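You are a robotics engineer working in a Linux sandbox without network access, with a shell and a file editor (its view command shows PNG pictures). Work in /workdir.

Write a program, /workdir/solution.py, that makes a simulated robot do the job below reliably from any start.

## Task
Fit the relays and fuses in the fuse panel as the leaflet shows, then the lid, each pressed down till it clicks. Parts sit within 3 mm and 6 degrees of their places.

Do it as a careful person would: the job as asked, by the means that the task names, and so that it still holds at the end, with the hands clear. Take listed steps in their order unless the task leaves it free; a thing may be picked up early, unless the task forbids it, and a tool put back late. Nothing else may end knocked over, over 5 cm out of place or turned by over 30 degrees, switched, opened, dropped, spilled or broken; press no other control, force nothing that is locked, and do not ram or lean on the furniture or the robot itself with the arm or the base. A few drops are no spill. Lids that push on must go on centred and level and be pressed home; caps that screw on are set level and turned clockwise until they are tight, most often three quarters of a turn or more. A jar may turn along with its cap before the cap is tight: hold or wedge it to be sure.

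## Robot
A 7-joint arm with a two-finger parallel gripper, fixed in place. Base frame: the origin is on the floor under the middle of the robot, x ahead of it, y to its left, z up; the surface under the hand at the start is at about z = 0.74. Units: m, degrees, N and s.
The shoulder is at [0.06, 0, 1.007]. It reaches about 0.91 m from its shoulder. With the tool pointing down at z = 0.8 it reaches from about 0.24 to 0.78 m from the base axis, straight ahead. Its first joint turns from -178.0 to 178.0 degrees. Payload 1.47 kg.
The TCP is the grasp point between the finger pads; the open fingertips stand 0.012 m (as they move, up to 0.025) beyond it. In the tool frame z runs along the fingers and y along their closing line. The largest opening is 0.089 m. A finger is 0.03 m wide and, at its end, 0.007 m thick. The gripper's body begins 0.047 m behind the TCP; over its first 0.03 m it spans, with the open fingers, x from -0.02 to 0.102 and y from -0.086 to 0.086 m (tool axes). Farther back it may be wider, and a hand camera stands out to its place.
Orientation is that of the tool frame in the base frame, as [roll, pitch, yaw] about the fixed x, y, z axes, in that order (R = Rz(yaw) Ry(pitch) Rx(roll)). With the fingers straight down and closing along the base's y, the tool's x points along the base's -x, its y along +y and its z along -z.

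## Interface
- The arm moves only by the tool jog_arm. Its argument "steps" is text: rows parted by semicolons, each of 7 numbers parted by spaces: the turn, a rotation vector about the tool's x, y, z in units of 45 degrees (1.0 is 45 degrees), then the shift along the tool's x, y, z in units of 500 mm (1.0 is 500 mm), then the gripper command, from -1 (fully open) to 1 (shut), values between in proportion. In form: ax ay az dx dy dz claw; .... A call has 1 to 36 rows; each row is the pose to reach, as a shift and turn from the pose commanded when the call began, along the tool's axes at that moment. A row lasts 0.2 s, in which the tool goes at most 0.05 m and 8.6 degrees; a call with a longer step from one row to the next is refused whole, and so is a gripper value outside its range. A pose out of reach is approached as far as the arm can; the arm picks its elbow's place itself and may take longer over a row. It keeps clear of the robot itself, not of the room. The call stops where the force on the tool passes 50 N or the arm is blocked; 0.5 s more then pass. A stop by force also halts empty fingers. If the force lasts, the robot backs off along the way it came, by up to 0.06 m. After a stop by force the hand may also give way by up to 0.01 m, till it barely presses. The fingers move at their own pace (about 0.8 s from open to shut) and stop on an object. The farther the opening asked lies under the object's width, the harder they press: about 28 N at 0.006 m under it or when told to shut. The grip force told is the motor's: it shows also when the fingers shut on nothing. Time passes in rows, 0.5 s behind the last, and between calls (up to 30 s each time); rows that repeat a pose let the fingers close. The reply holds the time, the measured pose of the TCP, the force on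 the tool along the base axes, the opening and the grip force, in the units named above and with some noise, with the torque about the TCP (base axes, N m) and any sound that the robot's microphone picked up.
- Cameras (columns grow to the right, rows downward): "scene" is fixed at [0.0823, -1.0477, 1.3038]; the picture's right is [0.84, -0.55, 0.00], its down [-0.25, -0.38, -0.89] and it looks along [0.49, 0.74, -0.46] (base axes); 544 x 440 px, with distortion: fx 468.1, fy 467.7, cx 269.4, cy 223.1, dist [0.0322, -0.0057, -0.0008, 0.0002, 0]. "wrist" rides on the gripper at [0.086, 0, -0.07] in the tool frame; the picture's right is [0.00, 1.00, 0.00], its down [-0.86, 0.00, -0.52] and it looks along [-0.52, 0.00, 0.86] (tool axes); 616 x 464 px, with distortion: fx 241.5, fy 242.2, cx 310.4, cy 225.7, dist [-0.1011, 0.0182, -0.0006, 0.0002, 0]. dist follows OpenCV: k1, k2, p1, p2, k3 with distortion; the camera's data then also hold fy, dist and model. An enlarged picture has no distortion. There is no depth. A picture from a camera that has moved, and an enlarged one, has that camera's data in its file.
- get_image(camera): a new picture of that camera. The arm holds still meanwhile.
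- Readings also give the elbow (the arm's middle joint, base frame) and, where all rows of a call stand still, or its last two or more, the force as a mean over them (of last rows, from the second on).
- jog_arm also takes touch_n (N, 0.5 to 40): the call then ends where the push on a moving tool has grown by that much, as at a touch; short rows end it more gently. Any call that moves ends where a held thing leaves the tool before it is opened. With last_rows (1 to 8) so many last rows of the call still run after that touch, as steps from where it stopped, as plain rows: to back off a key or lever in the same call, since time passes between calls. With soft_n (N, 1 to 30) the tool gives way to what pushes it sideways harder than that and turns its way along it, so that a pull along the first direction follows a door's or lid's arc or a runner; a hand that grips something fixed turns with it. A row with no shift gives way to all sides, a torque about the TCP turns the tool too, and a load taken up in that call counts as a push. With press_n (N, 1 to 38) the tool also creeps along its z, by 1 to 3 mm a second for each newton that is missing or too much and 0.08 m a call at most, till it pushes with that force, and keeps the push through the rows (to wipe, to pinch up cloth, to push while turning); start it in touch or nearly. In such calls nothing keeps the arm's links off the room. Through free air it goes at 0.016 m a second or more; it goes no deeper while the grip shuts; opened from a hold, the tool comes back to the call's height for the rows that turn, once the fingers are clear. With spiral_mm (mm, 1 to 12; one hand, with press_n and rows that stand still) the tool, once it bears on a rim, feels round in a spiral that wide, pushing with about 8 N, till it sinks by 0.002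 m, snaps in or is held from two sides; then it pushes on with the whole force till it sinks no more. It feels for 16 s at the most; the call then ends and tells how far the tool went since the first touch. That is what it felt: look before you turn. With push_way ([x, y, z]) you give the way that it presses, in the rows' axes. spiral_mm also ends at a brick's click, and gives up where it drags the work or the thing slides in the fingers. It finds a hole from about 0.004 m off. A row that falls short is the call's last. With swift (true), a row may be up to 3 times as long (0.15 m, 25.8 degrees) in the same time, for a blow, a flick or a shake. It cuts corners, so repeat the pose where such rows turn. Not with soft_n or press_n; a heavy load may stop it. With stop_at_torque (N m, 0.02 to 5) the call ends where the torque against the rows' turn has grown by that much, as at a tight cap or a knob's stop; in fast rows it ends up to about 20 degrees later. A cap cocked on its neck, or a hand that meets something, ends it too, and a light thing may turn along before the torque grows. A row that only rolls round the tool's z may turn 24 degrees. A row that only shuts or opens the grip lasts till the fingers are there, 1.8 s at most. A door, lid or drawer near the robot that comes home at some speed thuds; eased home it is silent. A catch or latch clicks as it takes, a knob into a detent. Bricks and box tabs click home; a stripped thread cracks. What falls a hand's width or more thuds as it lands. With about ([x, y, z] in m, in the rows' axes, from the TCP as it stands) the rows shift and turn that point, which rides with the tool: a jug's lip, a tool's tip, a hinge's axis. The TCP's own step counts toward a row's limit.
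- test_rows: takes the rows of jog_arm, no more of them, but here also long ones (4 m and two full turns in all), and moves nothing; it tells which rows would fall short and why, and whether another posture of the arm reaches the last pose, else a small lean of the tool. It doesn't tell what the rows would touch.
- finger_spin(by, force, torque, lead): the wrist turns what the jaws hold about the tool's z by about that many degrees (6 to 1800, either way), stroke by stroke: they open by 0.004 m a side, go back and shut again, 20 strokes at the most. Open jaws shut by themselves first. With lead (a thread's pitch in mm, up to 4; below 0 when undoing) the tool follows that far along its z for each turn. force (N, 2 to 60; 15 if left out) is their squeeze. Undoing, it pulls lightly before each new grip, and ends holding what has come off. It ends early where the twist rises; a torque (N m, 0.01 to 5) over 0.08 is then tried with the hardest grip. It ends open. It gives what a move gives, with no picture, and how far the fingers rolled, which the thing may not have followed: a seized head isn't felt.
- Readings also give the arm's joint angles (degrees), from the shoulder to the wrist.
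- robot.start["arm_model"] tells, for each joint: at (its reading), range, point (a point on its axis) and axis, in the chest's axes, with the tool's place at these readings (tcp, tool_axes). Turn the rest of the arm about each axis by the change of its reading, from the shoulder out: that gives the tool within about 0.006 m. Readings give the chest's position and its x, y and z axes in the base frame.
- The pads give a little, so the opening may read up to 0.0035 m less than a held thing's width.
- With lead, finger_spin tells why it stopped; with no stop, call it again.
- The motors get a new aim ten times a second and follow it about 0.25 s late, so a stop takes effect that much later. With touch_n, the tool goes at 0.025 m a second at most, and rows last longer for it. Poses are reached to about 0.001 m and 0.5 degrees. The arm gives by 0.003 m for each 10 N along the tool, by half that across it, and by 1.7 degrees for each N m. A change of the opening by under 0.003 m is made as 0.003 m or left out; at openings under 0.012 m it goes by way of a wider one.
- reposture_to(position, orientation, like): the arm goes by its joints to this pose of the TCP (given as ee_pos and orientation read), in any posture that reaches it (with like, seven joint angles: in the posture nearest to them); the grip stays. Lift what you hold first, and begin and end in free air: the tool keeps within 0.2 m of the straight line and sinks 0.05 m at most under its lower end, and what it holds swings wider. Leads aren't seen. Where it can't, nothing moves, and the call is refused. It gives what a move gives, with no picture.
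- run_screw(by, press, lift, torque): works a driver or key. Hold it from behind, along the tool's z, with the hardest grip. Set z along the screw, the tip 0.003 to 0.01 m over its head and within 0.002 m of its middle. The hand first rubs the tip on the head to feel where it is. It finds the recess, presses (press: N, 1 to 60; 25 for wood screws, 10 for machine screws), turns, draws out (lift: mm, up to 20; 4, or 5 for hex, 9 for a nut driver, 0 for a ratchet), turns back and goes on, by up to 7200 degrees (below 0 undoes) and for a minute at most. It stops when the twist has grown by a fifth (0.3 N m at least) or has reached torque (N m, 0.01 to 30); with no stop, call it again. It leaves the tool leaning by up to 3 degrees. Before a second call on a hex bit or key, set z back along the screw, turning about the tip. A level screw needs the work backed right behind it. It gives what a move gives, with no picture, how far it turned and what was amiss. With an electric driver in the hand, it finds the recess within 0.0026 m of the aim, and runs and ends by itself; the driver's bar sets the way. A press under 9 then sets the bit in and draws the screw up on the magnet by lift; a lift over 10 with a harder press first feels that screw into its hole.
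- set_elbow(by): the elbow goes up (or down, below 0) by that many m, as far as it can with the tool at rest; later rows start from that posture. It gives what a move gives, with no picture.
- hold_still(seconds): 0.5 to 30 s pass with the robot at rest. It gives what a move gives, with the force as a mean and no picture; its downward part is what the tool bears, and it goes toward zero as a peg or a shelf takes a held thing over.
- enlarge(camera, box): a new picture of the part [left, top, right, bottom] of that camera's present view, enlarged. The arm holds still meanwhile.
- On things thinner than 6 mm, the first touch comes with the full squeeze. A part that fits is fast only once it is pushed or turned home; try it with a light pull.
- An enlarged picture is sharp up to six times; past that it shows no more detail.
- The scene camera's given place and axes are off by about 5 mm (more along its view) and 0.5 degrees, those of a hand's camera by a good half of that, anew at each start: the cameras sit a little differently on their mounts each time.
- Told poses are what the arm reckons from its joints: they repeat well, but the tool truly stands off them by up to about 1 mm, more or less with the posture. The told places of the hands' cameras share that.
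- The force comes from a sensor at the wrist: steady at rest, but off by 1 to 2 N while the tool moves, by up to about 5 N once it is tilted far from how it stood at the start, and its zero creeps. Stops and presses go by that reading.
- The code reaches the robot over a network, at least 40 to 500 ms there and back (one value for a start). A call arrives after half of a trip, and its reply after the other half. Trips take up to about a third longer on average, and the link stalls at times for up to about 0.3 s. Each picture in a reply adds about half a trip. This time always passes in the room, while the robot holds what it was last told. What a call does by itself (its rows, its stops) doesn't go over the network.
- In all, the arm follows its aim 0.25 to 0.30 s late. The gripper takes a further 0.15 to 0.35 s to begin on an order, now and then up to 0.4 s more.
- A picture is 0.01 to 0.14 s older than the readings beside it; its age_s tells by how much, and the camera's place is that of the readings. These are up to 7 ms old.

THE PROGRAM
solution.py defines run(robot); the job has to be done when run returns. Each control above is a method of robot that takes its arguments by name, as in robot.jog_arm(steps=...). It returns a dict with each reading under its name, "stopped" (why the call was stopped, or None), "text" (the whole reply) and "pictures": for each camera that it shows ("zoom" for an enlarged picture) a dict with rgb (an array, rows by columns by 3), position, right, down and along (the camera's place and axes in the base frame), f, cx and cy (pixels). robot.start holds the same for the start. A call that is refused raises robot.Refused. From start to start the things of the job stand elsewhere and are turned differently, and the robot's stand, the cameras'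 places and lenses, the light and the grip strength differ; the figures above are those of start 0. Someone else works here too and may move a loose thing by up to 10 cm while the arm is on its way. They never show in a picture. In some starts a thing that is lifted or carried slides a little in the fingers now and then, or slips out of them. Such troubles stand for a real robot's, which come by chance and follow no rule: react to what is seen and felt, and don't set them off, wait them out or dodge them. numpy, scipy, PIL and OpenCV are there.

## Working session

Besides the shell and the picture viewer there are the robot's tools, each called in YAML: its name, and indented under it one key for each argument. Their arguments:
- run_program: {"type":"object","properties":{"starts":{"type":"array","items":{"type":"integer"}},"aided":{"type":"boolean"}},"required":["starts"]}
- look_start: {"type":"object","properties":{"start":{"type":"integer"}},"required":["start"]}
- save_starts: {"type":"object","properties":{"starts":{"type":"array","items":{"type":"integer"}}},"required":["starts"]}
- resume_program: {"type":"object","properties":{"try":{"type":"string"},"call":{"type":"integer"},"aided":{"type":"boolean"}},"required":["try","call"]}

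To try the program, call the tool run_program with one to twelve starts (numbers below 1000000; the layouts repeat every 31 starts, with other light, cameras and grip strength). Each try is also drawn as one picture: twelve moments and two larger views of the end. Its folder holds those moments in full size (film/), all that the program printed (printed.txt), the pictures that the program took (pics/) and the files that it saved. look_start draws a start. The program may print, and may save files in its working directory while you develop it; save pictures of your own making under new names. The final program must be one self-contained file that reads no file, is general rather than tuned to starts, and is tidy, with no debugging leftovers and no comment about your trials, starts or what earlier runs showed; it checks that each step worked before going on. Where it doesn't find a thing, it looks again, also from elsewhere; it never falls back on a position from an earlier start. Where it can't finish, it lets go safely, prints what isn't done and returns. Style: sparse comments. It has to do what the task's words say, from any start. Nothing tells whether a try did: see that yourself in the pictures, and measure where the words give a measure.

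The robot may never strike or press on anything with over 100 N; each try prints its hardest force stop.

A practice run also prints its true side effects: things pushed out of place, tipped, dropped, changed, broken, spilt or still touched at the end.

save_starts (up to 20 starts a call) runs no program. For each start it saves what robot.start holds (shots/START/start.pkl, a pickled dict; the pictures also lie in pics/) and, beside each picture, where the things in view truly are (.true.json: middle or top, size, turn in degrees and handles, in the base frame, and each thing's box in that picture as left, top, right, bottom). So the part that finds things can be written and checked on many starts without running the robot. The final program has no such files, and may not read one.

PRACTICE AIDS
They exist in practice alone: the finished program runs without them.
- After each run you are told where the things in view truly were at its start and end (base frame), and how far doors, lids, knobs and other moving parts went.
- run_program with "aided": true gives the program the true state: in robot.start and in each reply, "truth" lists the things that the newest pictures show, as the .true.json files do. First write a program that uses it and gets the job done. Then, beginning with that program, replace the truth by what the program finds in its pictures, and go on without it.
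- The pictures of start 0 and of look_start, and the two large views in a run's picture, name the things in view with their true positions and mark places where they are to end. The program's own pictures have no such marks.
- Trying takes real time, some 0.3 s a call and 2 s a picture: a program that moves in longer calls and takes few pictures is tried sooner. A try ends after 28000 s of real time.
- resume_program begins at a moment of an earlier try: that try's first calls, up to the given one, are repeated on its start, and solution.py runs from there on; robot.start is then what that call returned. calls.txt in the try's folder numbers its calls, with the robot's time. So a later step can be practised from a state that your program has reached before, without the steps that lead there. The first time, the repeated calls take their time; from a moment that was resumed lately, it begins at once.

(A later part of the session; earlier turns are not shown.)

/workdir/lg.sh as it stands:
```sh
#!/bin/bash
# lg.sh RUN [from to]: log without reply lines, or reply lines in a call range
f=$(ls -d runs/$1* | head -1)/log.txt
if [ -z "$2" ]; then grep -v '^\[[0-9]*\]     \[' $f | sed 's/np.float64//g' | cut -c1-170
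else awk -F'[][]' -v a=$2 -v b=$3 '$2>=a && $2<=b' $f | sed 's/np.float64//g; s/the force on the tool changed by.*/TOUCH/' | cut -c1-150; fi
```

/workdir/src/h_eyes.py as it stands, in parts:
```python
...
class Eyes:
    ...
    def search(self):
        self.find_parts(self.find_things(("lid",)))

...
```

```bash
cd /workdir && for s in 1 2 3 4; do echo "=== $s"; ./lg.sh 022_start$s | grep -E "inspect" | python3 -c "
import sys,re
n=0
for l in sys.stdin:
    m=re.search(r'TRUE (\w+)\s+\[(.*?)\] tilt (\S+) vs (\S+)',l)
    if not m: print('??',l[:100]); continue
    d=[float(x) for x in m[2].split()]; sup=float(re.search(r'\(\((.*?)\)',l)[1]); n+=1
    if max(map(abs,d))>2.2 or abs(float(m[3])-float(m[4]))>2 or sup<.68: print(l.strip()[:170])
print(n,'inspects')"; done
```

```text
=== 1
?? [973] inspect [((0.69), 17), ((0.93), 32), ((0.93), 32), ((0.63), 13), ((0.79), 25)] [-0.47 -0.08 -2
?? [975] inspect [((0.96), 35)] [ 0.1  -0.04  0.02 -0.   -0.02 -0.02] TRUE red fi [ 0.5 -0.5  0.7] tilt
?? [991] inspect [((0.84), 32)] [ 0.22 -0.15  0.12 -0.   -0.02  0.03] TRUE red fi [ 0.9 -1.  -0.5] tilt
?? [993] inspect [((0.77), 28), ((0.73), 25), ((0.85), 26), ((0.7), 25), ((0.73), 25)] [-0.01  0.   -0.
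?? [1039] inspect [((0.87), 28)] [-0.08 -0.07  0.03  0.    0.03  0.03] TRUE blue s [ 0.7  0.3 -0.6] til
?? [1056] inspect [((0.79), 30), ((0.94), 42), ((0.93), 41), ((0.94), 42), ((0.93), 42)] [-0.17  0.42 -
?? [1058] inspect [((0.89), 37)] [-0.04 -0.02 -0.02 -0.   -0.04  0.08] TRUE blue s [0.6 0.8 0.5] tilt 2
50 inspects
=== 2
[264] inspect [((0.62), 12), ((0.9), 29), ((0.92), 30), ((0.9), 29), ((0.85), 25)] [-0.   -0.6  -1.05  2.   -0.    0.03] TRUE black  [-0.2  0.  -0.3] tilt 0 vs 2
9 inspects
=== 3
[635] inspect [((0.8), 30), ((0.82), 33), ((0.82), 33), ((0.91), 42), ((0.92), 41)] [ 0.22 -0.71 -1.03  3.46 -0.07 -0.04] TRUE yellow [ 0.9 -2.   0.7] tilt 0 vs 3
[637] inspect [((0.72), 25), ((0.8), 32), ((0.8), 32), ((0.78), 31), ((0.82), 32)] [ 0.02  0.06 -0.06  0.   -0.05 -0.02] TRUE yellow [ 0.6 -2.   0.5] tilt 3 vs 0
?? [932] inspect [((0.93), 31)] [-0.12  0.26 -0.11 -0.    0.03 -0.02] TRUE red fi [0.6 0.6 0.1] tilt 0 
?? [934] inspect [((0.92), 31)] [-0.05 -0.03  0.01  0.    0.01 -0.02] TRUE red fi [ 0.8  0.2 -0.3] tilt
?? [952] inspect [((0.83), 32)] [ 0.21 -0.21  0.17  0.   -0.06 -0.04] TRUE red fi [ 0.8 -1.   0.1] tilt
?? [954] inspect [((0.86), 33)] [ 0.04  0.01 -0.01 -0.   -0.   -0.01] TRUE red fi [ 0.3 -0.6 -0.5] tilt
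?? [997] inspect [((0.92), 31)] [-0.08  0.09 -0.04  0.    0.04  0.04] TRUE blue s [-0.   0.1 -0.2] tilt
?? [999] inspect [((0.96), 33)] [-0.05  0.07 -0.03  0.    0.02  0.03] TRUE blue s [0.4 0.6 0.1] tilt 0 
?? [1016] inspect [((0.9), 38)] [ 0.04 -0.25  0.2   0.    0.05  0.08] TRUE blue s [0.1 0.6 0.4] tilt 1 
?? [1018] inspect [((0.91), 39)] [ 0.05  0.05 -0.04  0.    0.08  0.1 ] TRUE blue s [0.  0.8 0.1] tilt 1
[1038] inspect [((0.67), 17), ((0.67), 17), ((0.67), 17), ((0.69), 19), ((0.67), 18)] [ 0.14 -0.31 -0.11 -0.15 -0.04  0.06] TRUE panel  [0.  1.  1.8] tilt 0 vs 0
54 inspects
=== 4
[375] inspect [((0.68), 16), ((0.67), 16), ((0.67), 16), ((0.68), 21), ((0.57), 10)] [ 0.24  0.98  0.79 -0.   -0.1   0.12] TRUE purple [-0.9  0.6 -2.8] tilt 2 vs 0
[377] inspect [((0.51), 6), ((0.46), 5), ((0.59), 11), ((0.7), 16), ((0.64), 14)] [-0.12  1.79 -1.49  2.61 -0.09  0.14] TRUE purple [-0.4 -0.8 -1. ] tilt 2 vs 3
[379] inspect [((0.71), 17), ((0.67), 15), ((0.67), 15), ((0.74), 19), ((0.71), 18)] [-0.02 -0.05 -0.04 -0.   -0.03  0.05] TRUE purple [-0.2 -1.  -1.4] tilt 3 vs 0
?? [867] inspect [((0.92), 31)] [-0.13  0.48 -0.21 -0.    0.02 -0.06] TRUE red fi [-0.6 -0.5  0.5] tilt
?? [869] inspect [((0.96), 34)] [-0.12 -0.06  0.02 -0.    0.02 -0.06] TRUE red fi [-1.2  0.4  1.4] tilt
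?? [886] inspect [((0.85), 33)] [ 0.26 -0.38  0.3  -0.   -0.05  0.  ] TRUE red fi [-0.7 -1.  -0.6] tilt
?? [888] inspect [((0.84), 32)] [ 0.05  0.02 -0.02 -0.   -0.02 -0.03] TRUE red fi [-0.9 -0.5 -0.9] tilt
?? [930] inspect [((0.94), 32)] [-0.09  0.75 -0.34 -0.    0.03 -0.02] TRUE blue s [-0.7  0.7  0.4] tilt
?? [932] inspect [((0.94), 32)] [-0.08  0.02 -0.01 -0.    0.02 -0.01] TRUE blue s [-0.9  0.4  0.3] tilt
?? [949] inspect [((0.95), 41)] [ 0.16 -0.31  0.25 -0.   -0.01  0.05] TRUE blue s [-1.   0.4 -0.4] tilt
?? [951] inspect [((0.88), 36)] [ 0.    0.02 -0.02  0.    0.04  0.03] TRUE blue s [-1.2  0.3 -0.4] tilt
[975] inspect [((0.7), 20), ((0.7), 20), ((0.7), 20), ((0.7), 20), ((0.53), 9)] [ 0.29 -0.24 -1.4   0.27 -0.01  0.07] TRUE panel  [-0.2 -1.   2.3] tilt 0 vs 0
53 inspects
```

```bash
cd /workdir && ./lg.sh 022_start4 | awk -F'[][]' '$2>=296 && $2<=400' | grep -v -E "travel|drift" | sed 's/dtyp.*//' | cut -c1-150; ./lg.sh 022_start4 300 332 | cut -c1-100; grep -n "50 N\|force on the tool pass" runs/022_start3/log.txt | cut -c1-200
```

```text
[297] inspect [((0.81), 23)] [-0.04  0.18  0.14  0.    0.02 -0.03] TRUE purple [-0.1 -1.6 -0.6] tilt 0 vs 0
[297] aim [-0.48 -0.57 13.81 -0.12 -0.02  0.11]
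[300] touch [0.35 0.26 9.22 0.28 0.28 0.11]
[301] spiral [ 0.92  0.39  4.41 -0.02 -0.02 -0.19] [-0.29 -0.64  7.98]
[308] pushed False [ 1.04  0.31  3.41 -0.32 -0.92  0.11] [-5.08  0.74 28.16]
[330] pressed on 1.8 [-8.94 -0.58 41.54]
[332] seat purple relay False 1.8
[332] TROUBLE the purple relay did not click
[335] examine [633.03  10.3  790.  ] [634.71   9.08 778.67  -0.21  -0.55   0.01] [(20, 'purple', (0.65), 1), (10, 'purple', (0.58), 1), (10, 'purple',
[335] PLAN purple seat [634.71   9.08 778.67  -0.21  -0.55   0.01] grip [ 634.71    9.08  811.98  127.29 -127.27   -0.  ] 0.028 0.04
[337] recheck purple relay 0.498 8.43 [-2.29 -1.28  0.24 -0.01 -0.02  0.04] (('purple', True), array([268.71,   0.59,   0.46,   1.96], 
[337] TROUBLE the purple relay is not where it was
[340] examine [634.58   9.13 790.  ] [634.35   9.06 778.88  -0.22  -0.68   0.3 ] [(20, 'purple', (0.64), 1), (11, 'purple', (0.58), 1), (11, 'purple',
[356] confirm lid 0.788 64.8 [ 658.82 -322.71  739.55    0.      0.    176.67]
[358] examine [634.19   9.11 790.  ] [634.43   9.06 779.04  -0.23  -0.8    0.19] [(20, 'purple', (0.64), 1), (11, 'purple', (0.59), 1), (11, 'purple',
[358] PLAN purple seat [634.43   9.06 779.04  -0.23  -0.8    0.19] grip [ 634.43    9.06  812.35  127.49 -127.07   -0.  ] 0.028 0.04
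[360] recheck purple relay 0.46 5.2 [-2.23 -1.48  0.23 -0.01  0.02 -0.23] (('purple', True), array([268.58,   0.58,   0.47,   2.57], 
[360] TROUBLE the purple relay is not where it was
[363] examine [634.24   9.11 790.  ] None [(14, 'purple', (0.56), 1), (9, 'purple', (0.56), 1), (9, 'purple', (0.56), 1)] [270.82   0.49   0.58   1.18
[365] examine [634.24   9.11 790.  ] [633.29  11.38 779.08  -0.24  -0.82   1.19] [(20, 'purple', (0.65), 1), (6, 'purple', (0.5), 1), (5, 'flasher', (
[365] PLAN purple seat [633.29  11.38 779.08  -0.24  -0.82   1.19] grip [ 633.29   11.38  812.4   128.59 -125.96   -0.  ] 0.028 0.04
[368] recheck purple relay 0.572 14.8 [-1.32 -4.07  0.33 -0.03  0.   -1.24] (('purple', True), array([268.91,   0.58,   0.48,   2.26], 
[371] took purple relay 28.4 21.9 [-0.21 -0.45 -0.37 -0.1   0.29  0.04]
[375] inspect [((0.68), 16), ((0.67), 16), ((0.67), 16), ((0.68), 21), ((0.57), 10)] [ 0.24  0.98  0.79 -0.   -0.1   0.12] TRUE purple [-0.9  0.6 -2.8
[375] aim [ 1.47 -0.24 68.9  -0.25 -0.    0.08]
[377] inspect [((0.51), 6), ((0.46), 5), ((0.59), 11), ((0.7), 16), ((0.64), 14)] [-0.12  1.79 -1.49  2.61 -0.09  0.14] TRUE purple [-0.4 -0.8 -1. ] t
[377] aim [-0.03  1.97 11.92  2.76 -0.39  0.24]
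[379] inspect [((0.71), 17), ((0.67), 15), ((0.67), 15), ((0.74), 19), ((0.71), 18)] [-0.02 -0.05 -0.04 -0.   -0.03  0.05] TRUE purple [-0.2 -1.  -1.4
[379] aim [-0.58  0.16 14.39  0.06  0.29 -0.09]
[382] touch [ 0.3  -0.42 11.38 -0.24 -0.01 -0.08]
[383] spiral [ 0.87  0.66  5.78 -0.44 -0.31  0.34] [-0.97 -0.93  7.  ]
[384] spiral [-1.11  0.85  5.2  -0.45 -2.01  0.32] [-1.97 -0.43  7.19]
[397] pushed True [ 0.14 -0.03 -1.44 -0.26 -3.91  0.21] [ 0.08 -1.46 27.95]
[400] seat purple relay True -1.8
[400] PLAN white stand [ 377.4  -331.18  754.48   90.07    0.98    1.49] grip [ 377.87 -348.26  769.16 -116.33  113.17   23.67] 0.028 0.042
[300]     [632.9   9.6 817.3] F [-1.2  0.   0.1] w 0.0281 stopped in row 4: TOUCH
[300] touch [0.35 0.26 9.22 0.28 0.28 0.11]
[301]     [633.3   9.9 812.5] F [-1.3 -0.9  7.8] w 0.0281 the tool went since the first touch: [0.00
[301] spiral [ 0.92  0.39  4.41 -0.02 -0.02 -0.19] [-0.29 -0.64  7.98]
[302]     [633.2  10.2 812.5] F [-1.4 -0.1  9.4] w 0.0281
[303]     [633.1  10.2 812.5] F [-1.9  0.4 12.3] w 0.0281
[304]     [633.1  10.2 812.4] F [-3.8  0.5 15.8] w 0.0281
[305]     [633.2  10.2 812.2] F [-6.2  0.4 20.4] w 0.0281
[306]     [633.   10.2 812.1] F [-5.9  0.5 23. ] w 0.0281
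[307]     [632.9  10.  811.7] F [-4.4  0.5 24.6] w 0.0281
[308]     [632.9  10.  811.5] F [-6.1  0.5 28. ] w 0.0281
[308] pushed False [ 1.04  0.31  3.41 -0.32 -0.92  0.11] [-5.08  0.74 28.16]
[309]     [633.1   9.9 811.5] F [-1.3 -0.1  6.4] w 0.0281
[310]     [633.1   9.8 811.5] F [-1.1  0.1  0.5] w 0.036
[311]     [631.   11.3 852.6] F [-1.3 -0.1  0.1] w 0.036
[312]     [631.7  10.6 856.4] F [-1.3 -0.1  0.3] w 0
[313]     [632.   10.5 857.6] F [-1.2 -0.1  0.4] w 0
[313] travel 2 drift 6.9 [  7.1  26.2  -6.9 100.7   3.7  53.5  88.5]
[314]     [631.8   9.1 838.6] F [-1.4  0.1  0.4] w 0
[315]     [631.9   9.  838.9] F [-1.4  0.2  0.5] w 0
[316]     [632.2   9.5 829.8] F [-1.3  0.1  0.9] w 0 stopped in row 7: TOUCH
[317]     [632.3   9.5 829.7] F [-2.8  0.   3.7] w 0
[318]     [632.3   9.5 829.7] F [-3.3 -0.6  6.3] w 0
[319]     [632.2   9.5 829.7] F [-3.9  0.1  9.1] w 0
[320]     [632.2   9.5 829.6] F [-5.2 -0.6 13.3] w 0
[321]     [632.1   9.5 829.6] F [-5.9  0.1 16.1] w 0
[322]     [632.1   9.5 829.6] F [-6.1 -0.6 18.6] w 0
[323]     [632.    9.5 829.6] F [-6.4  0.2 21.3] w 0
[324]     [631.9   9.5 829.6] F [-4.7  0.2 23.3] w 0
[325]     [631.8   9.4 829.5] F [-5.8 -0.7 27.7] w 0
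[326]     [631.7   9.3 829.5] F [-6.5  0.1 30.4] w 0
[327]     [631.6   9.4 829.2] F [-7.1 -0.4 33.1] w 0
[328]     [631.5   9.4 829.1] F [-9.  -0.5 36.3] w 0
[329]     [631.1   9.4 828.9] F [-8.7 -0.3 38.6] w 0
[330]     [631.    9.5 828.7] F [-10.3  -0.4  42. ] w 0
[330] pressed on 1.8 [-8.94 -0.58 41.54]
[331]     [632.4   9.6 838.2] F [-1.1  0.1  0.5] w 0
[332]     [632.2   9.7 858.1] F [-1.3 -0.1  0.4] w 0
[332] seat purple relay False 1.8
[332] TROUBLE the purple relay did not click
1076:[772]     [579.6 -43.1 820.4] F [ 0.3 -0.2 -0.1] w 0 heard: snap stops so far: 1, the hardest at 50 N stopped in row 2: the force on the tool passed its limit at 50 N (the readings are from after
1078:[773]     [580.3 -43.2 830.4] F [ 0.1 -0.3 -0.3] w 0 stops so far: 1, the hardest at 50 N
1079:[774]     [580.  -42.8 857.8] F [ 0.1 -0.3 -0.3] w 0 stops so far: 1, the hardest at 50 N
1082:[775]     [671.   82.6 861.8] F [ 0.2 -0.4 -0.4] w 0.0432 stops so far: 1, the hardest at 50 N
1083:[776]     [714.7 250.3 863.4] F [ 0.1 -0.5 -0.4] w 0.0432 stops so far: 1, the hardest at 50 N
1084:[777]     [717.  305.  860.7] F [ 0.2 -0.3 -0.5] w 0.0432 stops so far: 1, the hardest at 50 N
1086:[778]     [717.8 305.2 861.8] F [ 0.  -0.5 -0.4] w 0.0432 stops so far: 1, the hardest at 50 N
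1088:[780]     [716.9 304.9 772.4] F [ 0.2 -0.4 -0.3] w 0.0432 stops so far: 1, the hardest at 50 N
1089:[781]     [716.2 306.  773.7] F [ 0.1 -0.5 -0.4] w 0.0432 stops so far: 1, the hardest at 50 N
1090:[782]     [717.5 304.6 772.4] F [-0.1 -0.2 -0.3] w 0.0432 stops so far: 1, the hardest at 50 N
1091:[783]     [717.8 305.3 767.5] F [-0.2 -0.4  0.3] w 0.0432 stops so far: 1, the hardest at 50 N stopped in row 5: the force on the tool changed by as much as was asked; the commanded pose now lies
1093:[784]     [717.5 305.2 769.4] F [ 0.2 -0.4 -0.3] w 0.0432 stops so far: 1, the hardest at 50 N
1094:[785]     [717.4 305.2 769.3] F [ 0.2 -0.4 -0.4] w 0.0289 stops so far: 1, the hardest at 50 N
1096:[786]     [717.4 305.1 787. ] F [ 0.  -0.5 -0.5] w 0.0289 stops so far: 1, the hardest at 50 N
1097:[787]     [717.5 305.5 860.2] F [ 0.  -0.3 -0.4] w 0.0289 stops so far: 1, the hardest at 50 N
1098:[788]     [549.9 281.9 865.7] F [-0.4 -0.5 -1.1] w 0.0289 stops so far: 1, the hardest at 50 N
1099:[789]     [550.1 281.9 865.6] F [-0.3 -0.5 -1.3] w 0.0289 stops so far: 1, the hardest at 50 N
1104:[791]     [549.7 281.8 792.2] F [-0.2 -0.6 -1.2] w 0.0289 stops so far: 1, the hardest at 50 N
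1108:[793]     [549.6 281.8 792.3] F [-0.2 -0.7 -1.2] w 0.0289 stops so far: 1, the hardest at 50 N
1109:[794]     [549.6 281.8 792.3] F [-0.2 -0.6 -1.3] w 0.0289 stops so far: 1, the hardest at 50 N
1110:[795]     [549.5 281.6 789. ] F [-0.2 -0.6 -1.3] w 0.0289 stops so far: 1, the hardest at 50 N stopped in row 4: the force on the tool changed by as much as was asked; the commanded pose now lies
1112:[796]     [548.7 279.3 778.8] F [ 0.3 -0.2  2.2] w 0.0289 the tool went since the first touch: [-0.0008, -0.0022, -0.0006] stops so far: 1, the hardest at 50 N
1114:[797]     [548.6 279.2 778.7] F [-0.5 -0.4 -1. ] w 0.0367 stops so far: 1, the hardest at 50 N
1115:[798]     [548.  279.3 854.5] F [-0.3 -0.3 -1.2] w 0.0367 stops so far: 1, the hardest at 50 N
1117:[799]     [513.7 296.2 866.2] F [ 0.4 -0.1 -0.5] w 0.0408 stops so far: 1, the hardest at 50 N
1118:[800]     [549.6 305.7 857.4] F [ 0.1 -0.2 -0.3] w 0.0408 stops so far: 1, the hardest at 50 N
1121:[802]     [548.  307.2 789. ] F [ 0.4 -0.3 -0.2] w 0.0408 stops so far: 1, the hardest at 50 N
1122:[803]     [548.4 307.3 790.1] F [ 0.3 -0.3 -0.2] w 0.0408 stops so far: 1, the hardest at 50 N
1123:[804]     [548.8 307.3 790.4] F [ 0.7 -0.3 -0.1] w 0.0289 stops so far: 1, the hardest at 50 N
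1125:[805]     [548.3 307.5 807.8] F [ 0.1 -0.2 -0.5] w 0.0289 stops so far: 1, the hardest at 50 N
1126:[806]     [548.6 307.2 879.2] F [ 0.2 -0.2 -0.4] w 0.0289 stops so far: 1, the hardest at 50 N
1127:[807]     [580.7  44.5 878. ] F [ 0.2 -0.1 -0.2] w 0.0289 stops so far: 1, the hardest at 50 N
1132:[809]     [580.6  44.1 824.3] F [ 0.2 -0.2 -0.2] w 0.0289 stops so far: 1, the hardest at 50 N
1136:[811]     [580.6  44.  824.2] F [ 0.2 -0.2 -0.2] w 0.0289 stops so far: 1, the hardest at 50 N
1137:[812]     [580.5  44.1 824.3] F [ 0.2 -0.2 -0.2] w 0.0289 stops so far: 1, the hardest at 50 N
1138:[813]     [580.6  44.7 818. ] F [ 0.4  0.1 -1.2] w 0.0289 stops so far: 1, the hardest at 50 N stopped in row 5: the force on the tool changed by as much as was asked; the commanded pose now lies
1140:[814]     [581.8  45.1 811.6] F [-0.5 -0.2  7.6] w 0.0289 the tool went since the first touch: [0.0008, 0.0006, -0.0041] stops so far: 1, the hardest at 50 N
1142:[815]     [581.9  45.1 811.7] F [-8.3 -2.9 11.6] w 0.0289 stops so far: 1, the hardest at 50 N
1143:[816]     [581.8  45.1 811.6] F [-7.9 -2.1 14.9] w 0.0289 stops so far: 1, the hardest at 50 N
1144:[817]     [581.8  45.1 811.6] F [-8.2 -2.5 18.8] w 0.0289 stops so far: 1, the hardest at 50 N
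1145:[818]     [581.5  45.  811.5] F [-7.4 -1.6 22.1] w 0.0289 stops so far: 1, the hardest at 50 N
1146:[819]     [581.3  45.  811.4] F [-8.4 -2.2 25.2] w 0.0289 stops so far: 1, the hardest at 50 N
1147:[820]     [581.2  44.9 811.4] F [-7.6 -1.3 27.5] w 0.0289 stops so far: 1, the hardest at 50 N
1149:[821]     [581.6  44.9 811.4] F [-10.   -2.6  10.1] w 0.0289 stops so far: 1, the hardest at 50 N
1150:[822]     [581.6  44.9 811.4] F [ 0.  -0.2 -0.1] w 0.0367 stops so far: 1, the hardest at 50 N
1151:[823]     [583.7  46.7 854. ] F [ 0.1 -0.3 -0.3] w 0.0367 stops so far: 1, the hardest at 50 N
1152:[824]     [583.8  46.8 856.9] F [ 0.2 -0.2 -0.4] w 0 stops so far: 1, the hardest at 50 N
1153:[825]     [579.8  44.1 857.6] F [ 0.1 -0.2 -0.2] w 0 stops so far: 1, the hardest at 50 N
1155:[826]     [579.8  44.7 833.8] F [ 0.3 -0.1 -0.2] w 0 stops so far: 1, the hardest at 50 N
1156:[827]     [579.9  44.6 833.9] F [ 0.2 -0.1 -0.2] w 0 stops so far: 1, the hardest at 50 N
1157:[828]     [580.1  44.5 823.9] F [ 0.1 -0.3  0.1] w 0 stops so far: 1, the hardest at 50 N stopped in row 8: the force on the tool changed by as much as was asked; the commanded pose now lies on t
1158:[829]     [580.3  44.6 823.8] F [-1.3 -0.3  3.6] w 0 stops so far: 1, the hardest at 50 N
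1159:[830]     [580.2  44.5 823.8] F [-1.9  0.1  6.7] w 0 stops so far: 1, the hardest at 50 N
1160:[831]     [580.2  44.5 823.7] F [-3.9  0.1 10.4] w 0 stops so far: 1, the hardest at 50 N
1161:[832]     [580.1  44.5 823.7] F [-3.7 -0.5 14.7] w 0 stops so far: 1, the hardest at 50 N
1162:[833]     [580.   44.5 823.7] F [-3.9  0.2 17.6] w 0 stops so far: 1, the hardest at 50 N
1163:[834]     [579.8  44.7 820.3] F [-0.1  0.  14.1] w 0 heard: snap stops so far: 1, the hardest at 50 N
1165:[835]     [579.7  44.7 829.6] F [ 0.2 -0.2 -0.3] w 0 stops so far: 1, the hardest at 50 N
1166:[836]     [580.1  44.  857.3] F [ 0.2  0.  -0.1] w 0 stops so far: 1, the hardest at 50 N
1169:[837]     [669.9 405.  860. ] F [ 0.2 -0.2 -0.2] w 0.0432 stops so far: 1, the hardest at 50 N
1172:[839]     [668.1 405.2 773.2] F [ 0.  -0.4 -0.1] w 0.0432 stops so far: 1, the hardest at 50 N
1173:[840]     [666.5 405.3 772.1] F [ 0.2 -0.4 -0.2] w 0.0432 stops so far: 1, the hardest at 50 N
1174:[841]     [667.9 405.1 773. ] F [ 0.  -0.4 -0.4] w 0.0432 stops so far: 1, the hardest at 50 N
1175:[842]     [668.  405.2 766.7] F [-0.1 -0.7  0.2] w 0.0432 stops so far: 1, the hardest at 50 N stopped in row 5: the force on the tool changed by as much as was asked; the commanded pose now lies
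1177:[843]     [668.1 405.  767.8] F [ 0.  -0.3 -0.5] w 0.0432 stops so far: 1, the hardest at 50 N
1178:[844]     [668.2 405.1 768.1] F [ 0.  -0.3 -0.3] w 0.0289 stops so far: 1, the hardest at 50 N
1180:[845]     [667.9 405.1 786.2] F [ 0.1 -0.4 -0.5] w 0.0289 stops so far: 1, the hardest at 50 N
1181:[846]     [668.2 404.7 859.9] F [ 0.1 -0.3 -0.6] w 0.0289 stops so far: 1, the hardest at 50 N
1182:[847]     [349.6 350.9 859.6] F [ 0.1 -0.1 -0.5] w 0.0289 stops so far: 1, the hardest at 50 N
1184:[848]     [349.5 352.2 859.8] F [ 0.1 -0.1 -0.5] w 0.0289 stops so far: 1, the hardest at 50 N
1185:[849]     [350.  351.8 782.1] F [ 0.2 -0.1 -0.2] w 0.0289 stops so far: 1, the hardest at 50 N
1186:[850]     [350.3 351.8 768.1] F [ 0.2 -0.1 -0.1] w 0.0289 stops so far: 1, the hardest at 50 N stopped in row 10: the force on the tool changed by as much as was asked; the commanded pose now lie
1187:[851]     [350.4 351.8 768. ] F [ 0.1 -0.3 -0.3] w 0.0367 stops so far: 1, the hardest at 50 N
1188:[852]     [350.1 351.9 860.5] F [ 0.1 -0.2 -0.5] w 0.0367 stops so far: 1, the hardest at 50 N
1189:[853]     [349.9 351.7 860.4] F [ 0.2 -0.2 -0.5] w 0.0888 stops so far: 1, the hardest at 50 N
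1190:[854]     [338.9 338.2 879.4] F [ 0.3 -0.5 -0.2] w 0.0888 stops so far: 1, the hardest at 50 N
1192:[855]     [339.1 338.6 879.4] F [ 0.1 -0.3 -0.3] w 0.0888 stops so far: 1, the hardest at 50 N
1195:[857]     [350.7 360.8 861.1] F [ 0.6 -0.5 -0.3] w 0.0432 stops so far: 1, the hardest at 50 N
1198:[859]     [350.1 361.8 772.8] F [ 0.6 -0.5 -0.3] w 0.0432 stops so far: 1, the hardest at 50 N
1199:[860]     [350.1 361.8 772.9] F [ 0.5 -0.5 -0.4] w 0.0432 stops so far: 1, the hardest at 50 N
1200:[861]     [349.9 361.7 767.7] F [ 0.4 -0.6  0.2] w 0.0432 stops so far: 1, the hardest at 50 N stopped in row 5: the force on the tool changed by as much as was asked; the commanded pose now lies
1202:[862]     [349.8 361.7 768.5] F [ 0.5 -0.4 -0.4] w 0.0432 stops so far: 1, the hardest at 50 N
1203:[863]     [349.8 361.7 768.6] F [ 0.6 -0.4 -0.3] w 0.0289 stops so far: 1, the hardest at 50 N
1205:[864]     [349.7 361.8 787.6] F [ 0.5 -0.6 -0.6] w 0.0289 stops so far: 1, the hardest at 50 N
1206:[865]     [350.1 361.4 861.3] F [ 0.7 -0.5 -0.3] w 0.0289 stops so far: 1, the hardest at 50 N
1207:[866]     [550.1 283.4 865.2] F [-0.1 -0.3 -1.4] w 0.0289 stops so far: 1, the hardest at 50 N
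< truncated lines 162-194 >
...s was asked; the commanded pose now lies
1268:[906]     [331.7 237.9 765.2] F [ 0.3  0.  -0.4] w 0.0429 stops so far: 1, the hardest at 50 N
1269:[907]     [331.8 237.9 765.2] F [ 0.4  0.  -0.4] w 0.0289 stops so far: 1, the hardest at 50 N
1271:[908]     [331.7 237.7 783.2] F [ 0.4  0.  -0.7] w 0.0289 stops so far: 1, the hardest at 50 N
1272:[909]     [331.6 238.2 858.1] F [ 0.5  0.2 -0.4] w 0.0289 stops so far: 1, the hardest at 50 N
1273:[910]     [397.1 297.8 857.8] F [ 0.5 -0.3 -0.6] w 0.0289 stops so far: 1, the hardest at 50 N
1274:[911]     [400.1 300.5 856.8] F [ 0.3  0.  -0.5] w 0.0289 stops so far: 1, the hardest at 50 N
1276:[912]     [400.4 300.4 857.5] F [ 0.5  0.  -0.4] w 0.0289 stops so far: 1, the hardest at 50 N
1277:[913]     [400.  300.  778.5] F [ 0.3  0.1 -0.3] w 0.0289 stops so far: 1, the hardest at 50 N
1278:[914]     [400.  300.  765.2] F [ 0.4  0.2 -0.3] w 0.0289 stops so far: 1, the hardest at 50 N stopped in row 10: the force on the tool changed by as much as was asked; the commanded pose now lie
1279:[915]     [399.9 299.9 765.1] F [ 0.4  0.1 -0.2] w 0.0367 stops so far: 1, the hardest at 50 N
1280:[916]     [399.5 300.5 857.8] F [ 0.8  0.4 -0.6] w 0.0367 stops so far: 1, the hardest at 50 N
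1281:[917]     [399.7 300.6 857.3] F [ 0.4  0.  -0.4] w 0.0888 stops so far: 1, the hardest at 50 N
1282:[918]     [387.6 290.7 877.8] F [ 0.5  0.3 -0.5] w 0.0888 stops so far: 1, the hardest at 50 N
1283:[919]     [387.  290.1 878.7] F [ 0.2  0.2 -0.5] w 0.0888 stops so far: 1, the hardest at 50 N
1287:[921]     [400.8 309.3 861.5] F [ 0.6 -0.1 -0.5] w 0.0432 stops so far: 1, the hardest at 50 N
1290:[923]     [401.3 308.9 772.7] F [ 0.7  0.  -0.3] w 0.0432 stops so far: 1, the hardest at 50 N
1291:[924]     [401.4 309.  774. ] F [ 0.7 -0.2 -0.3] w 0.0432 stops so far: 1, the hardest at 50 N
1292:[925]     [401.5 310.6 773. ] F [ 0.6 -0.2 -0.4] w 0.0432 stops so far: 1, the hardest at 50 N
1293:[926]     [401.3 310.5 767.7] F [ 0.5 -0.3  0.3] w 0.0432 stops so far: 1, the hardest at 50 N stopped in row 5: the force on the tool changed by as much as was asked; the commanded pose now lies
1295:[927]     [401.1 309.3 768.7] F [ 0.8 -0.2 -0.2] w 0.0432 stops so far: 1, the hardest at 50 N
1296:[928]     [401.4 309.7 768.9] F [ 0.7 -0.2 -0.2] w 0.0289 stops so far: 1, the hardest at 50 N
1298:[929]     [401.7 310.2 787.4] F [ 0.8 -0.2 -0.3] w 0.0289 stops so far: 1, the hardest at 50 N
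1299:[930]     [401.  309.5 861.5] F [ 1.  -0.2 -0.4] w 0.0289 stops so far: 1, the hardest at 50 N
1300:[931]     [550.7 283.  865.2] F [-0.1 -0.2 -1.1] w 0.0289 stops so far: 1, the hardest at 50 N
1305:[933]     [549.5 282.3 793.8] F [ 0.  -0.1 -1.1] w 0.0289 stops so far: 1, the hardest at 50 N
1309:[935]     [549.4 282.3 793.9] F [-0.1 -0.1 -0.9] w 0.0289 stops so far: 1, the hardest at 50 N
1310:[936]     [549.4 282.3 793.9] F [-0.  -0.2 -1.1] w 0.0289 stops so far: 1, the hardest at 50 N
1311:[937]     [549.6 282.5 789.9] F [ 0.  -0.1 -0.6] w 0.0289 stops so far: 1, the hardest at 50 N stopped in row 4: the force on the tool changed by as much as was asked; the commanded pose now lies
1313:[938]     [548.6 282.2 779.5] F [-0.1 -0.6  1.4] w 0.0289 the tool went since the first touch: [-0.0007, 0.0, -0.0101] stops so far: 1, the hardest at 50 N stopped in row 3: it sank and bears aga
1315:[939]     [548.5 282.2 779.5] F [ 0.  -0.1 -1. ] w 0.0367 stops so far: 1, the hardest at 50 N
1316:[940]     [548.5 281.8 855.4] F [-0.1 -0.4 -1.4] w 0.0367 stops so far: 1, the hardest at 50 N
1318:[941]     [514.7 296.9 866.1] F [ 0.4  0.  -0.4] w 0.0408 stops so far: 1, the hardest at 50 N
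1319:[942]     [549.5 306.1 856.7] F [ 0.4 -0.2 -0.2] w 0.0408 stops so far: 1, the hardest at 50 N
1322:[944]     [549.7 307.  789.1] F [ 0.4  0.1 -0.1] w 0.0408 stops so far: 1, the hardest at 50 N
1323:[945]     [549.6 307.3 790.5] F [ 0.4  0.  -0.3] w 0.0408 stops so far: 1, the hardest at 50 N
1324:[946]     [549.5 307.2 789.6] F [ 0.3  0.1 -0.2] w 0.0408 stops so far: 1, the hardest at 50 N
1325:[947]     [549.5 307.2 789.7] F [ 0.3  0.1 -0.2] w 0.0289 stops so far: 1, the hardest at 50 N
1327:[948]     [549.2 307.  807.5] F [ 0.3 -0.1 -0.3] w 0.0289 stops so far: 1, the hardest at 50 N
1328:[949]     [549.  307.  878.1] F [ 0.1 -0.1 -0.2] w 0.0289 stops so far: 1, the hardest at 50 N
1329:[950]     [580.5 -21.9 877.2] F [ 0.2  0.1 -0.2] w 0.0289 stops so far: 1, the hardest at 50 N
1331:[951]     [580.8 -22.1 878.4] F [ 0.3  0.  -0.6] w 0.0289 stops so far: 1, the hardest at 50 N
1335:[953]     [580.2 -21.7 822.9] F [ 0.3  0.  -0.2] w 0.0289 stops so far: 1, the hardest at 50 N
1339:[955]     [580.9 -21.8 823.8] F [ 0.1  0.  -0.3] w 0.0289 stops so far: 1, the hardest at 50 N
1340:[956]     [580.9 -21.7 823.9] F [ 0.2  0.  -0.2] w 0.0289 stops so far: 1, the hardest at 50 N
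1341:[957]     [581.4 -21.2 817. ] F [ 0.8  0.  -0.1] w 0.0289 stops so far: 1, the hardest at 50 N stopped in row 6: the force on the tool changed by as much as was asked; the commanded pose now lies
1343:[958]     [581.1 -21.3 811.8] F [ 0.5 -2.1  7.3] w 0.0289 the tool went since the first touch: [-0.0005, 0.0001, -0.0042] stops so far: 1, the hardest at 50 N
1345:[959]     [580.8 -21.2 811.8] F [ 6.7 -0.6  9. ] w 0.0289 stops so far: 1, the hardest at 50 N
1346:[960]     [580.9 -21.3 811.8] F [ 2.9 -1.5 13.9] w 0.0289 stops so far: 1, the hardest at 50 N
1347:[961]     [581.1 -21.3 811.7] F [ 0.1 -0.5 18.4] w 0.0289 stops so far: 1, the hardest at 50 N
1348:[962]     [581.  -21.3 810.6] F [ 0.9 -0.5 19.4] w 0.0289 stops so far: 1, the hardest at 50 N
1349:[963]     [580.6 -21.2 807.4] F [ 2.4 -0.7 17.1] w 0.0289 heard: snap stops so far: 1, the hardest at 50 N
1351:[964]     [580.6 -21.2 807.4] F [ 7.1 -1.6  6.5] w 0.0289 stops so far: 1, the hardest at 50 N
1352:[965]     [580.5 -21.2 807.3] F [ 0.5  0.3 -0.1] w 0.0367 stops so far: 1, the hardest at 50 N
1353:[966]     [575.4 -19.5 851.3] F [ 0.2  0.1 -0.3] w 0.0367 stops so far: 1, the hardest at 50 N
1356:[967]     [575.1 -19.5 857.2] F [ 0.3  0.1 -0.2] w 0.0429 stops so far: 1, the hardest at 50 N
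1357:[968]     [707.4 239.1 857.1] F [ 0.3  0.1 -0.3] w 0.0429 stops so far: 1, the hardest at 50 N
1360:[970]     [706.2 238.4 769.5] F [ 0.2  0.1 -0.2] w 0.0429 stops so far: 1, the hardest at 50 N
1361:[971]     [705.5 239.5 769.5] F [ 0.3  0.2 -0.1] w 0.0429 stops so far: 1, the hardest at 50 N
1362:[972]     [705.6 239.4 763.7] F [0.2 0.  0.2] w 0.0429 stops so far: 1, the hardest at 50 N stopped in row 5: the force on the tool changed by as much as was asked; the commanded pose now lies on
1364:[973]     [705.4 239.2 765.5] F [ 0.1  0.1 -0.3] w 0.0429 stops so far: 1, the hardest at 50 N
1365:[974]     [705.2 239.6 765.3] F [ 0.3  0.2 -0.2] w 0.0289 stops so far: 1, the hardest at 50 N
1367:[975]     [705.8 239.6 783.8] F [ 0.1  0.2 -0.5] w 0.0289 stops so far: 1, the hardest at 50 N
1368:[976]     [705.  239.  855.8] F [ 0.   0.2 -0.5] w 0.0289 stops so far: 1, the hardest at 50 N
1369:[977]     [400.1 301.4 858.4] F [ 0.2  0.3 -0.5] w 0.0289 stops so far: 1, the hardest at 50 N
1371:[978]     [399.6 300.  857.7] F [ 0.3  0.1 -0.3] w 0.0289 stops so far: 1, the hardest at 50 N
1372:[979]     [399.7 299.8 778.4] F [ 0.3  0.2 -0.1] w 0.0289 stops so far: 1, the hardest at 50 N
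1373:[980]     [399.6 299.9 765.4] F [ 0.3 -0.2  0.6] w 0.0289 stops so far: 1, the hardest at 50 N stopped in row 10: the force on the tool changed by as much as was asked; the commanded pose now lie
1374:[981]     [399.6 299.9 765.3] F [0.3 0.  0. ] w 0.0367 stops so far: 1, the hardest at 50 N
1375:[982]     [399.7 299.2 857.4] F [ 0.2  0.1 -0.1] w 0.0367 stops so far: 1, the hardest at 50 N
1376:[983]     [399.6 299.7 857.4] F [ 0.2  0.2 -0.2] w 0.0888 stops so far: 1, the hardest at 50 N
1377:[984]     [386.9 290.5 878.8] F [ 0.3  0.2 -0.2] w 0.0888 stops so far: 1, the hardest at 50 N
1381:[986]     [400.6 311.5 861.2] F [ 0.7  0.1 -0.4] w 0.0432 stops so far: 1, the hardest at 50 N
1384:[988]     [401.8 310.5 773.6] F [ 0.8  0.1 -0.1] w 0.0432 stops so far: 1, the hardest at 50 N
1385:[989]     [400.3 310.8 773.8] F [ 0.8 -0.1 -0.2] w 0.0432 stops so far: 1, the hardest at 50 N
1386:[990]     [401.2 311.1 772.6] F [ 0.9 -0.1 -0.3] w 0.0432 stops so far: 1, the hardest at 50 N
1387:[991]     [401.4 311.5 767.8] F [ 0.8 -0.1  0.2] w 0.0432 stops so far: 1, the hardest at 50 N stopped in row 5: the force on the tool changed by as much as was asked; the commanded pose now lies
1389:[992]     [401.3 311.5 768.8] F [ 0.9 -0.1 -0.2] w 0.0432 stops so far: 1, the hardest at 50 N
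1390:[993]     [401.3 311.5 768.9] F [ 0.9 -0.1 -0.2] w 0.0289 stops so far: 1, the hardest at 50 N
1392:[994]     [402.  311.6 787.5] F [ 0.8 -0.1 -0.3] w 0.0289 stops so far: 1, the hardest at 50 N
1393:[995]     [400.8 310.5 860.9] F [ 0.8 -0.2 -0.7] w 0.0289 stops so far: 1, the hardest at 50 N
1394:[996]     [550.3 282.5 865.4] F [ 0.  -0.2 -1.2] w 0.0289 stops so far: 1, the hardest at 50 N
1399:[998]     [549.9 282.9 794.2] F [-0.1 -0.1 -1. ] w 0.0289 stops so far: 1, the hardest at 50 N
1403:[1000]     [550.3 282.  793.3] F [-0.1  0.  -1.1] w 0.0289 stops so far: 1, the hardest at 50 N
1404:[1001]     [549.3 282.  793.6] F [-0.1  0.  -1.1] w 0.0289 stops so far: 1, the hardest at 50 N
1405:[1002]     [549.4 282.  793.7] F [ 0.  -0.1 -1.2] w 0.0289 stops so far: 1, the hardest at 50 N
1406:[1003]     [549.4 281.9 779.6] F [-0.2 -0.2 -0.7] w 0.0289 stops so far: 1, the hardest at 50 N stopped in row 9: the force on the tool changed by as much as was asked; the commanded pose now lie
1408:[1004]     [549.3 281.9 779.6] F [-0.1 -0.  -1. ] w 0.0367 stops so far: 1, the hardest at 50 N
1409:[1005]     [549.1 282.  855.2] F [-0.1  0.  -1.2] w 0.0367 stops so far: 1, the hardest at 50 N
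1411:[1006]     [512.4 296.2 866.3] F [ 0.2  0.  -0.2] w 0.0408 stops so far: 1, the hardest at 50 N
1412:[1007]     [549.9 305.8 857. ] F [ 0.4 -0.2  0. ] w 0.0408 stops so far: 1, the hardest at 50 N
1415:[1009]     [549.5 307.  789.8] F [0.4 0.  0. ] w 0.0408 stops so far: 1, the hardest at 50 N
1416:[1010]     [547.7 307.1 789.7] F [ 0.3 -0.1 -0.1] w 0.0408 stops so far: 1, the hardest at 50 N
1417:[1011]     [548.4 307.  790.3] F [1.9 0.4 0.8] w 0.0289 stops so far: 1, the hardest at 50 N
1419:[1012]     [548.  307.4 807.5] F [ 0.3  0.  -0.3] w 0.0289 stops so far: 1, the hardest at 50 N
1420:[1013]     [547.5 307.1 877.9] F [ 0.1  0.1 -0.4] w 0.0289 stops so far: 1, the hardest at 50 N
1421:[1014]     [581.7 121.3 879.6] F [0.4 0.1 0. ] w 0.0289 stops so far: 1, the hardest at 50 N
1422:[1015]     [580.4  88.7 878. ] F [0.4 0.1 0. ] w 0.0289 stops so far: 1, the hardest at 50 N
1427:[1017]     [580.5  88.4 823.9] F [ 0.3  0.  -0.1] w 0.0289 stops so far: 1, the hardest at 50 N
1431:[1019]     [580.5  88.4 824.1] F [0.3 0.  0. ] w 0.0289 stops so far: 1, the hardest at 50 N
1432:[1020]     [580.5  88.4 824.1] F [ 0.3  0.  -0. ] w 0.0289 stops so far: 1, the hardest at 50 N
1433:[1021]     [580.1  87.7 818.6] F [ 0.7 -0.1 -0.4] w 0.0289 stops so far: 1, the hardest at 50 N stopped in row 5: the force on the tool changed by as much as was asked; the commanded pose now lie
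1435:[1022]     [580.9  88.  808.7] F [ 1.1 -2.4  6.9] w 0.0289 the tool went since the first touch: [0.0003, 0.0004, -0.0051] heard: snap stops so far: 1, the hardest at 50 N stopped in row 3: it san
1438:[1023]     [580.9  88.  808.7] F [ 0.4 -0.2  0.1] w 0.0367 stops so far: 1, the hardest at 50 N
1439:[1024]     [581.1  88.2 857.3] F [ 0.4 -0.2 -0.3] w 0.0367 stops so far: 1, the hardest at 50 N
1442:[1025]     [ 647.5 -273.5  864.7] F [ 0.3  0.  -0.4] w 0.0335 stops so far: 1, the hardest at 50 N
1445:[1027]     [ 647.4 -273.1  828.8] F [ 0.5 -0.3 -0.3] w 0.0335 stops so far: 1, the hardest at 50 N
1446:[1028]     [ 648.  -273.9  829. ] F [ 0.4 -0.2 -0.2] w 0.0335 stops so far: 1, the hardest at 50 N
1447:[1029]     [ 647.5 -272.7  828.1] F [ 0.2 -0.2 -0.1] w 0.0335 stops so far: 1, the hardest at 50 N
1448:[1030]     [ 647.4 -272.7  821.8] F [0.1 0.  0.6] w 0.0335 stops so far: 1, the hardest at 50 N stopped in row 5: the force on the tool changed by as much as was asked; the commanded pose now lie
1450:[1031]     [ 647.4 -272.8  823. ] F [0.3 0.  0.1] w 0.0335 stops so far: 1, the hardest at 50 N
1451:[1032]     [ 647.3 -272.8  823. ] F [0.3 0.  0.1] w 0.014 stops so far: 1, the hardest at 50 N
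1453:[1033]     [ 647.6 -273.1  841.4] F [ 0.3 -0.1 -2. ] w 0.014 stops so far: 1, the hardest at 50 N
1454:[1034]     [ 647.4 -273.7  914.4] F [ 0.3  0.  -2.2] w 0.014 stops so far: 1, the hardest at 50 N
1455:[1035]     [604.8   0.8 917.1] F [ 0.8 -0.7 -2.4] w 0.014 stops so far: 1, the hardest at 50 N
1459:[1037]     [604.3   1.5 864.5] F [ 0.3  0.  -2.2] w 0.014 stops so far: 1, the hardest at 50 N
1462:[1039]     [604.4   1.5 862.8] F [ 0.2  0.  -2.2] w 0.014 stops so far: 1, the hardest at 50 N
1463:[1040]     [604.4   1.5 862.9] F [ 0.3 -0.  -2.1] w 0.014 stops so far: 1, the hardest at 50 N
1464:[1041]     [604.9   1.4 844.2] F [ 0.4 -0.1 -0.8] w 0.014 stops so far: 1, the hardest at 50 N stopped in row 11: the force on the tool changed by as much as was asked; the commanded pose now lie
1466:[1042]     [604.2   2.  844.4] F [ 0.4 -0.1 -0.5] w 0.0216 stops so far: 1, the hardest at 50 N
1467:[1043]     [604.6   2.2 864.8] F [ 0.2 -0.1 -0.5] w 0.0216 stops so far: 1, the hardest at 50 N
1468:[1044]     [604.8  -0.3 870.3] F [ 0.2  0.2 -0.3] w 0 stops so far: 1, the hardest at 50 N
1470:[1045]     [604.8  -0.3 870.3] F [ 0.2  0.1 -0.3] w 0 stops so far: 1, the hardest at 50 N
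1471:[1046]     [604.5  -0.6 859. ] F [0.1 0.  0.4] w 0 stops so far: 1, the hardest at 50 N stopped in row 9: the force on the tool changed by as much as was asked; the commanded pose now lies on the
1472:[1047]     [604.7  -0.7 859. ] F [-0.9 -0.2  3.3] w 0 stops so far: 1, the hardest at 50 N
1473:[1048]     [604.6  -0.7 858.9] F [-0.5 -0.6  5.4] w 0 stops so far: 1, the hardest at 50 N
1474:[1049]     [604.7  -0.7 858.9] F [-2.  -0.6  8.7] w 0 stops so far: 1, the hardest at 50 N
1475:[1050]     [604.7  -0.9 858.8] F [-3.1 -0.1 13.1] w 0 stops so far: 1, the hardest at 50 N
1476:[1051]     [604.7  -0.9 858.8] F [-3.7 -1.  16.1] w 0 stops so far: 1, the hardest at 50 N
1477:[1052]     [604.5  -0.8 858.7] F [-2.1 -1.3 18.2] w 0 stops so far: 1, the hardest at 50 N
1478:[1053]     [604.4  -0.8 858.7] F [-1.8 -0.8 20.7] w 0 stops so far: 1, the hardest at 50 N
1479:[1054]     [604.3  -1.1 857.8] F [-3.7 -0.9 23.9] w 0 heard: snap stops so far: 1, the hardest at 50 N
1481:[1055]     [604.8  -0.9 867.5] F [ 0.3 -0.1 -0.6] w 0 stops so far: 1, the hardest at 50 N
1482:[1056]     [604.8  -0.9 867.4] F [ 0.3 -0.1 -0.2] w 0 stops so far: 1, the hardest at 50 N
1484:[1057]     [604.3  -0.7 948.2] F [ 0.5  0.  -0.2] w 0 stops so far: 1, the hardest at 50 N
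```

```bash
cd /workdir && ./lg.sh 022_start3 | awk -F'[][]' '$2>=376 && $2<=470' | grep -v -E "travel|drift" | sed 's/dtyp.*//' | cut -c1-150; ./lg.sh 022_start3 383 403 | cut -c1-100; grep -h -o "stopped in row [0-9]*: .*" runs/022_start*/log.txt | sed 's/row [0-9]*//' | cut -c1-90 | sort | uniq -c; grep -h -o "heard: [a-z, ]*" runs/022_start*/log.txt | sort | uniq -c
```

```text
[377] inspect [((0.86), 34)] [ 0.04 -0.09  0.07  0.    0.01  0.02] TRUE yellow [ 0.2 -0.3 -0.5] tilt 0 vs 0
[377] aim [-0.44 -0.31 16.17  0.37  0.09 -0.31]
[380] touch [-0.86 -0.21  8.38 -0.33  0.29  0.18]
[381] spiral [-1.21 -0.58  3.38  0.07 -0.31 -0.01] [-2.36  0.95  8.01]
[387] pushed False [-0.81 -0.85  2.58 -0.23  0.89 -0.02] [-8.28 -1.41 28.  ]
[402] pressed on -2.12 [-0.57 -0.1  16.21]
[404] seat yellow fuse True -2.12
[404] TROUBLE the yellow fuse did not click
[407] examine [581.05  66.93 788.6 ] None [(11, 'black', (0.65), 1), (11, 'black', (0.65), 1), (10, 'yellow', (0.6), 1)] [57.7   0.21  0.66  1.35]
[409] examine [581.05  66.93 788.6 ] [581.09  67.47 777.37   0.04  -0.21 179.86] [(16, 'yellow', (0.65), 1), (4, 'yellow', (0.7), -1), (3, 'flasher', 
[409] PLAN yellow seat [581.09  67.47 777.37   0.04  -0.21 179.86] grip [ 581.09   67.47  810.67  127.13 -127.43   -0.  ] 0.029 0.036
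[412] recheck yellow fuse 0.899 34.7 [ 0.19  2.42 -0.39 -0.13  0.    0.17] (('yellow', np.True_), array([48.48,  0.97,  0.88,  1.89], 
[415] took yellow fuse 28.9 26.9 [ 0.28 -0.71 -0.22 -0.2   0.03  0.03]
[419] inspect [((0.74), 25), ((0.94), 42), ((0.94), 42), ((0.82), 32), ((0.84), 21)] [ 0.12 -1.33 -2.29  0.06 -0.02  0.05] TRUE yellow [ 0.5 -0.1 -0.7
[419] aim [-0.56 -1.47 67.17 -0.2  -0.22  0.11]
[421] inspect [((0.94), 42)] [ 0.06 -0.06  0.05  0.    0.08  0.07] TRUE yellow [ 0.8 -0.7 -0.6] tilt 1 vs 0
[421] aim [ 0.19 -0.55 15.01  0.2   0.16  0.17]
[425] touch [ 0.22 -0.2  10.02 -0.21 -0.04  0.26]
[426] spiral [-0.76 -0.31  2.62  0.09 -0.74 -0.04] [-0.72  0.48  7.72]
[429] pushed True [-0.8  -0.24 -0.38 -0.11 -0.34  0.06] [-6.57 -1.68 14.39]
[432] seat yellow fuse True -0.377
[432] PLAN yellow stand [748.79 121.43 744.91  56.54 -86.25 -86.24] grip [729.47 129.85 769.15  32.1  154.05  -6.53] 0.029 0.043
[436] recheck yellow fuse 0.986 63.2 [-0.36  0.2   0.02  0.07  0.07  0.01] (('yellow', np.True_), array([50.45,  0.88,  1.25,  1.01], 
[439] floor -0.576
[441] took yellow fuse 20.8 0.2 [ 0.34 -0.04  0.42 -0.15 -0.03 -0.33]
[443] TROUBLE the yellow fuse was not gripped
[447] examine [738.83 126.15 745.09] None [(-11, 'white', (0.26), 1), (-12, 'white', (0.26), 1), (-13, 'white', (0.24), 1)] [17.99  0.03  1.03  1.02]
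[449] examine [738.83 126.15 745.09] None [(-13, 'white', (0.25), 1), (-14, 'white', (0.23), 1), (-16, 'white', (0.21), 1)] [18.27  0.04  1.02  1.03]
[466] confirm lid 0.913 85.4 [ 647.52 -273.61  738.98    0.      0.      4.73]
[468] examine [726.  33. 756.] [741.77  28.26 744.72  55.71 -87.18 -87.17] [(63, 'yellow', (0.96), 0), (63, 'yellow', (0.96), 0), (14, 'yellow', (0.53
[468] PLAN yellow stand [676.56 160.48 744.89  46.34 -96.76 -96.71] grip [660.14 173.69 769.15  52.49 148.99 -10.68] 0.029 0.043
[383]     [581.8  66.2 811.7] F [-8.9 -1.5 17.7] w 0.0289
[384]     [581.6  66.2 811.6] F [-8.2 -1.7 19.8] w 0.0289
[385]     [581.5  66.1 811.5] F [-8.4 -1.2 22.5] w 0.0289
[386]     [581.4  66.1 811.4] F [-9.  -0.8 25.1] w 0.0289
[387]     [580.9  66.3 810.9] F [-8.6 -1.1 27.2] w 0.0289
[387] pushed False [-0.81 -0.85  2.58 -0.23  0.89 -0.02] [-8.28 -1.41 28.  ]
[388]     [581.3  66.4 810.9] F [-8.9 -1.6 10.5] w 0.0289
[389]     [581.3  66.3 810.9] F [-0.4  0.3 -0.5] w 0.0367
[390]     [583.   67.3 851.6] F [-0.4  0.3 -0.6] w 0.0367
[391]     [583.   67.3 857.7] F [-0.3  0.4 -0.8] w 0
[392]     [580.2  66.6 857.6] F [-0.3  0.3 -0.6] w 0
[392] travel 2 drift 8.9 [ 15.5  17.8  -8.9 113.4   3.7  48.9  94.7]
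[393]     [580.6  66.2 833.8] F [-0.3  0.4 -0.5] w 0
[394]     [580.6  66.2 834. ] F [-0.2  0.3 -0.6] w 0
[395]     [580.1  65.8 823.8] F [-0.6  0.3 -0.1] w 0 stopped in row 8: TOUCH
[396]     [580.2  65.8 823.7] F [-1.9  0.   3. ] w 0
[397]     [580.2  65.8 823.6] F [-2.4  0.5  6. ] w 0
[398]     [580.2  65.8 823.6] F [-4.4  0.3  9.6] w 0
[399]     [580.1  65.8 823.5] F [-4.3 -0.3 13.7] w 0
[400]     [580.   65.7 823.5] F [-4.5  0.2 16.3] w 0
[401]     [579.9  65.8 823.5] F [-5.6 -1.  19.5] w 0
[402]     [580.6  65.8 819.8] F [-0.8  0.2 15.6] w 0 heard: snap
[402] pressed on -2.12 [-0.57 -0.1  16.21]
[403]     [581.5  65.2 829.4] F [-0.5  0.1 -0.8] w 0
     30 stopped in : it sank and bears again, or is held from two sides; the commanded pose is now
    205 stopped in : the force on the tool changed by as much as was asked; the commanded pose now
      1 stopped in : the force on the tool passed its limit at 50 N (the readings are from after t
      5 stopped in : the held thing left the tool; the commanded pose is now the measured one
      2 heard: pop
     39 heard: snap
      3 heard: snap stopped in row 
      6 heard: snap stops so far
      2 heard: thud stopped in row 
```

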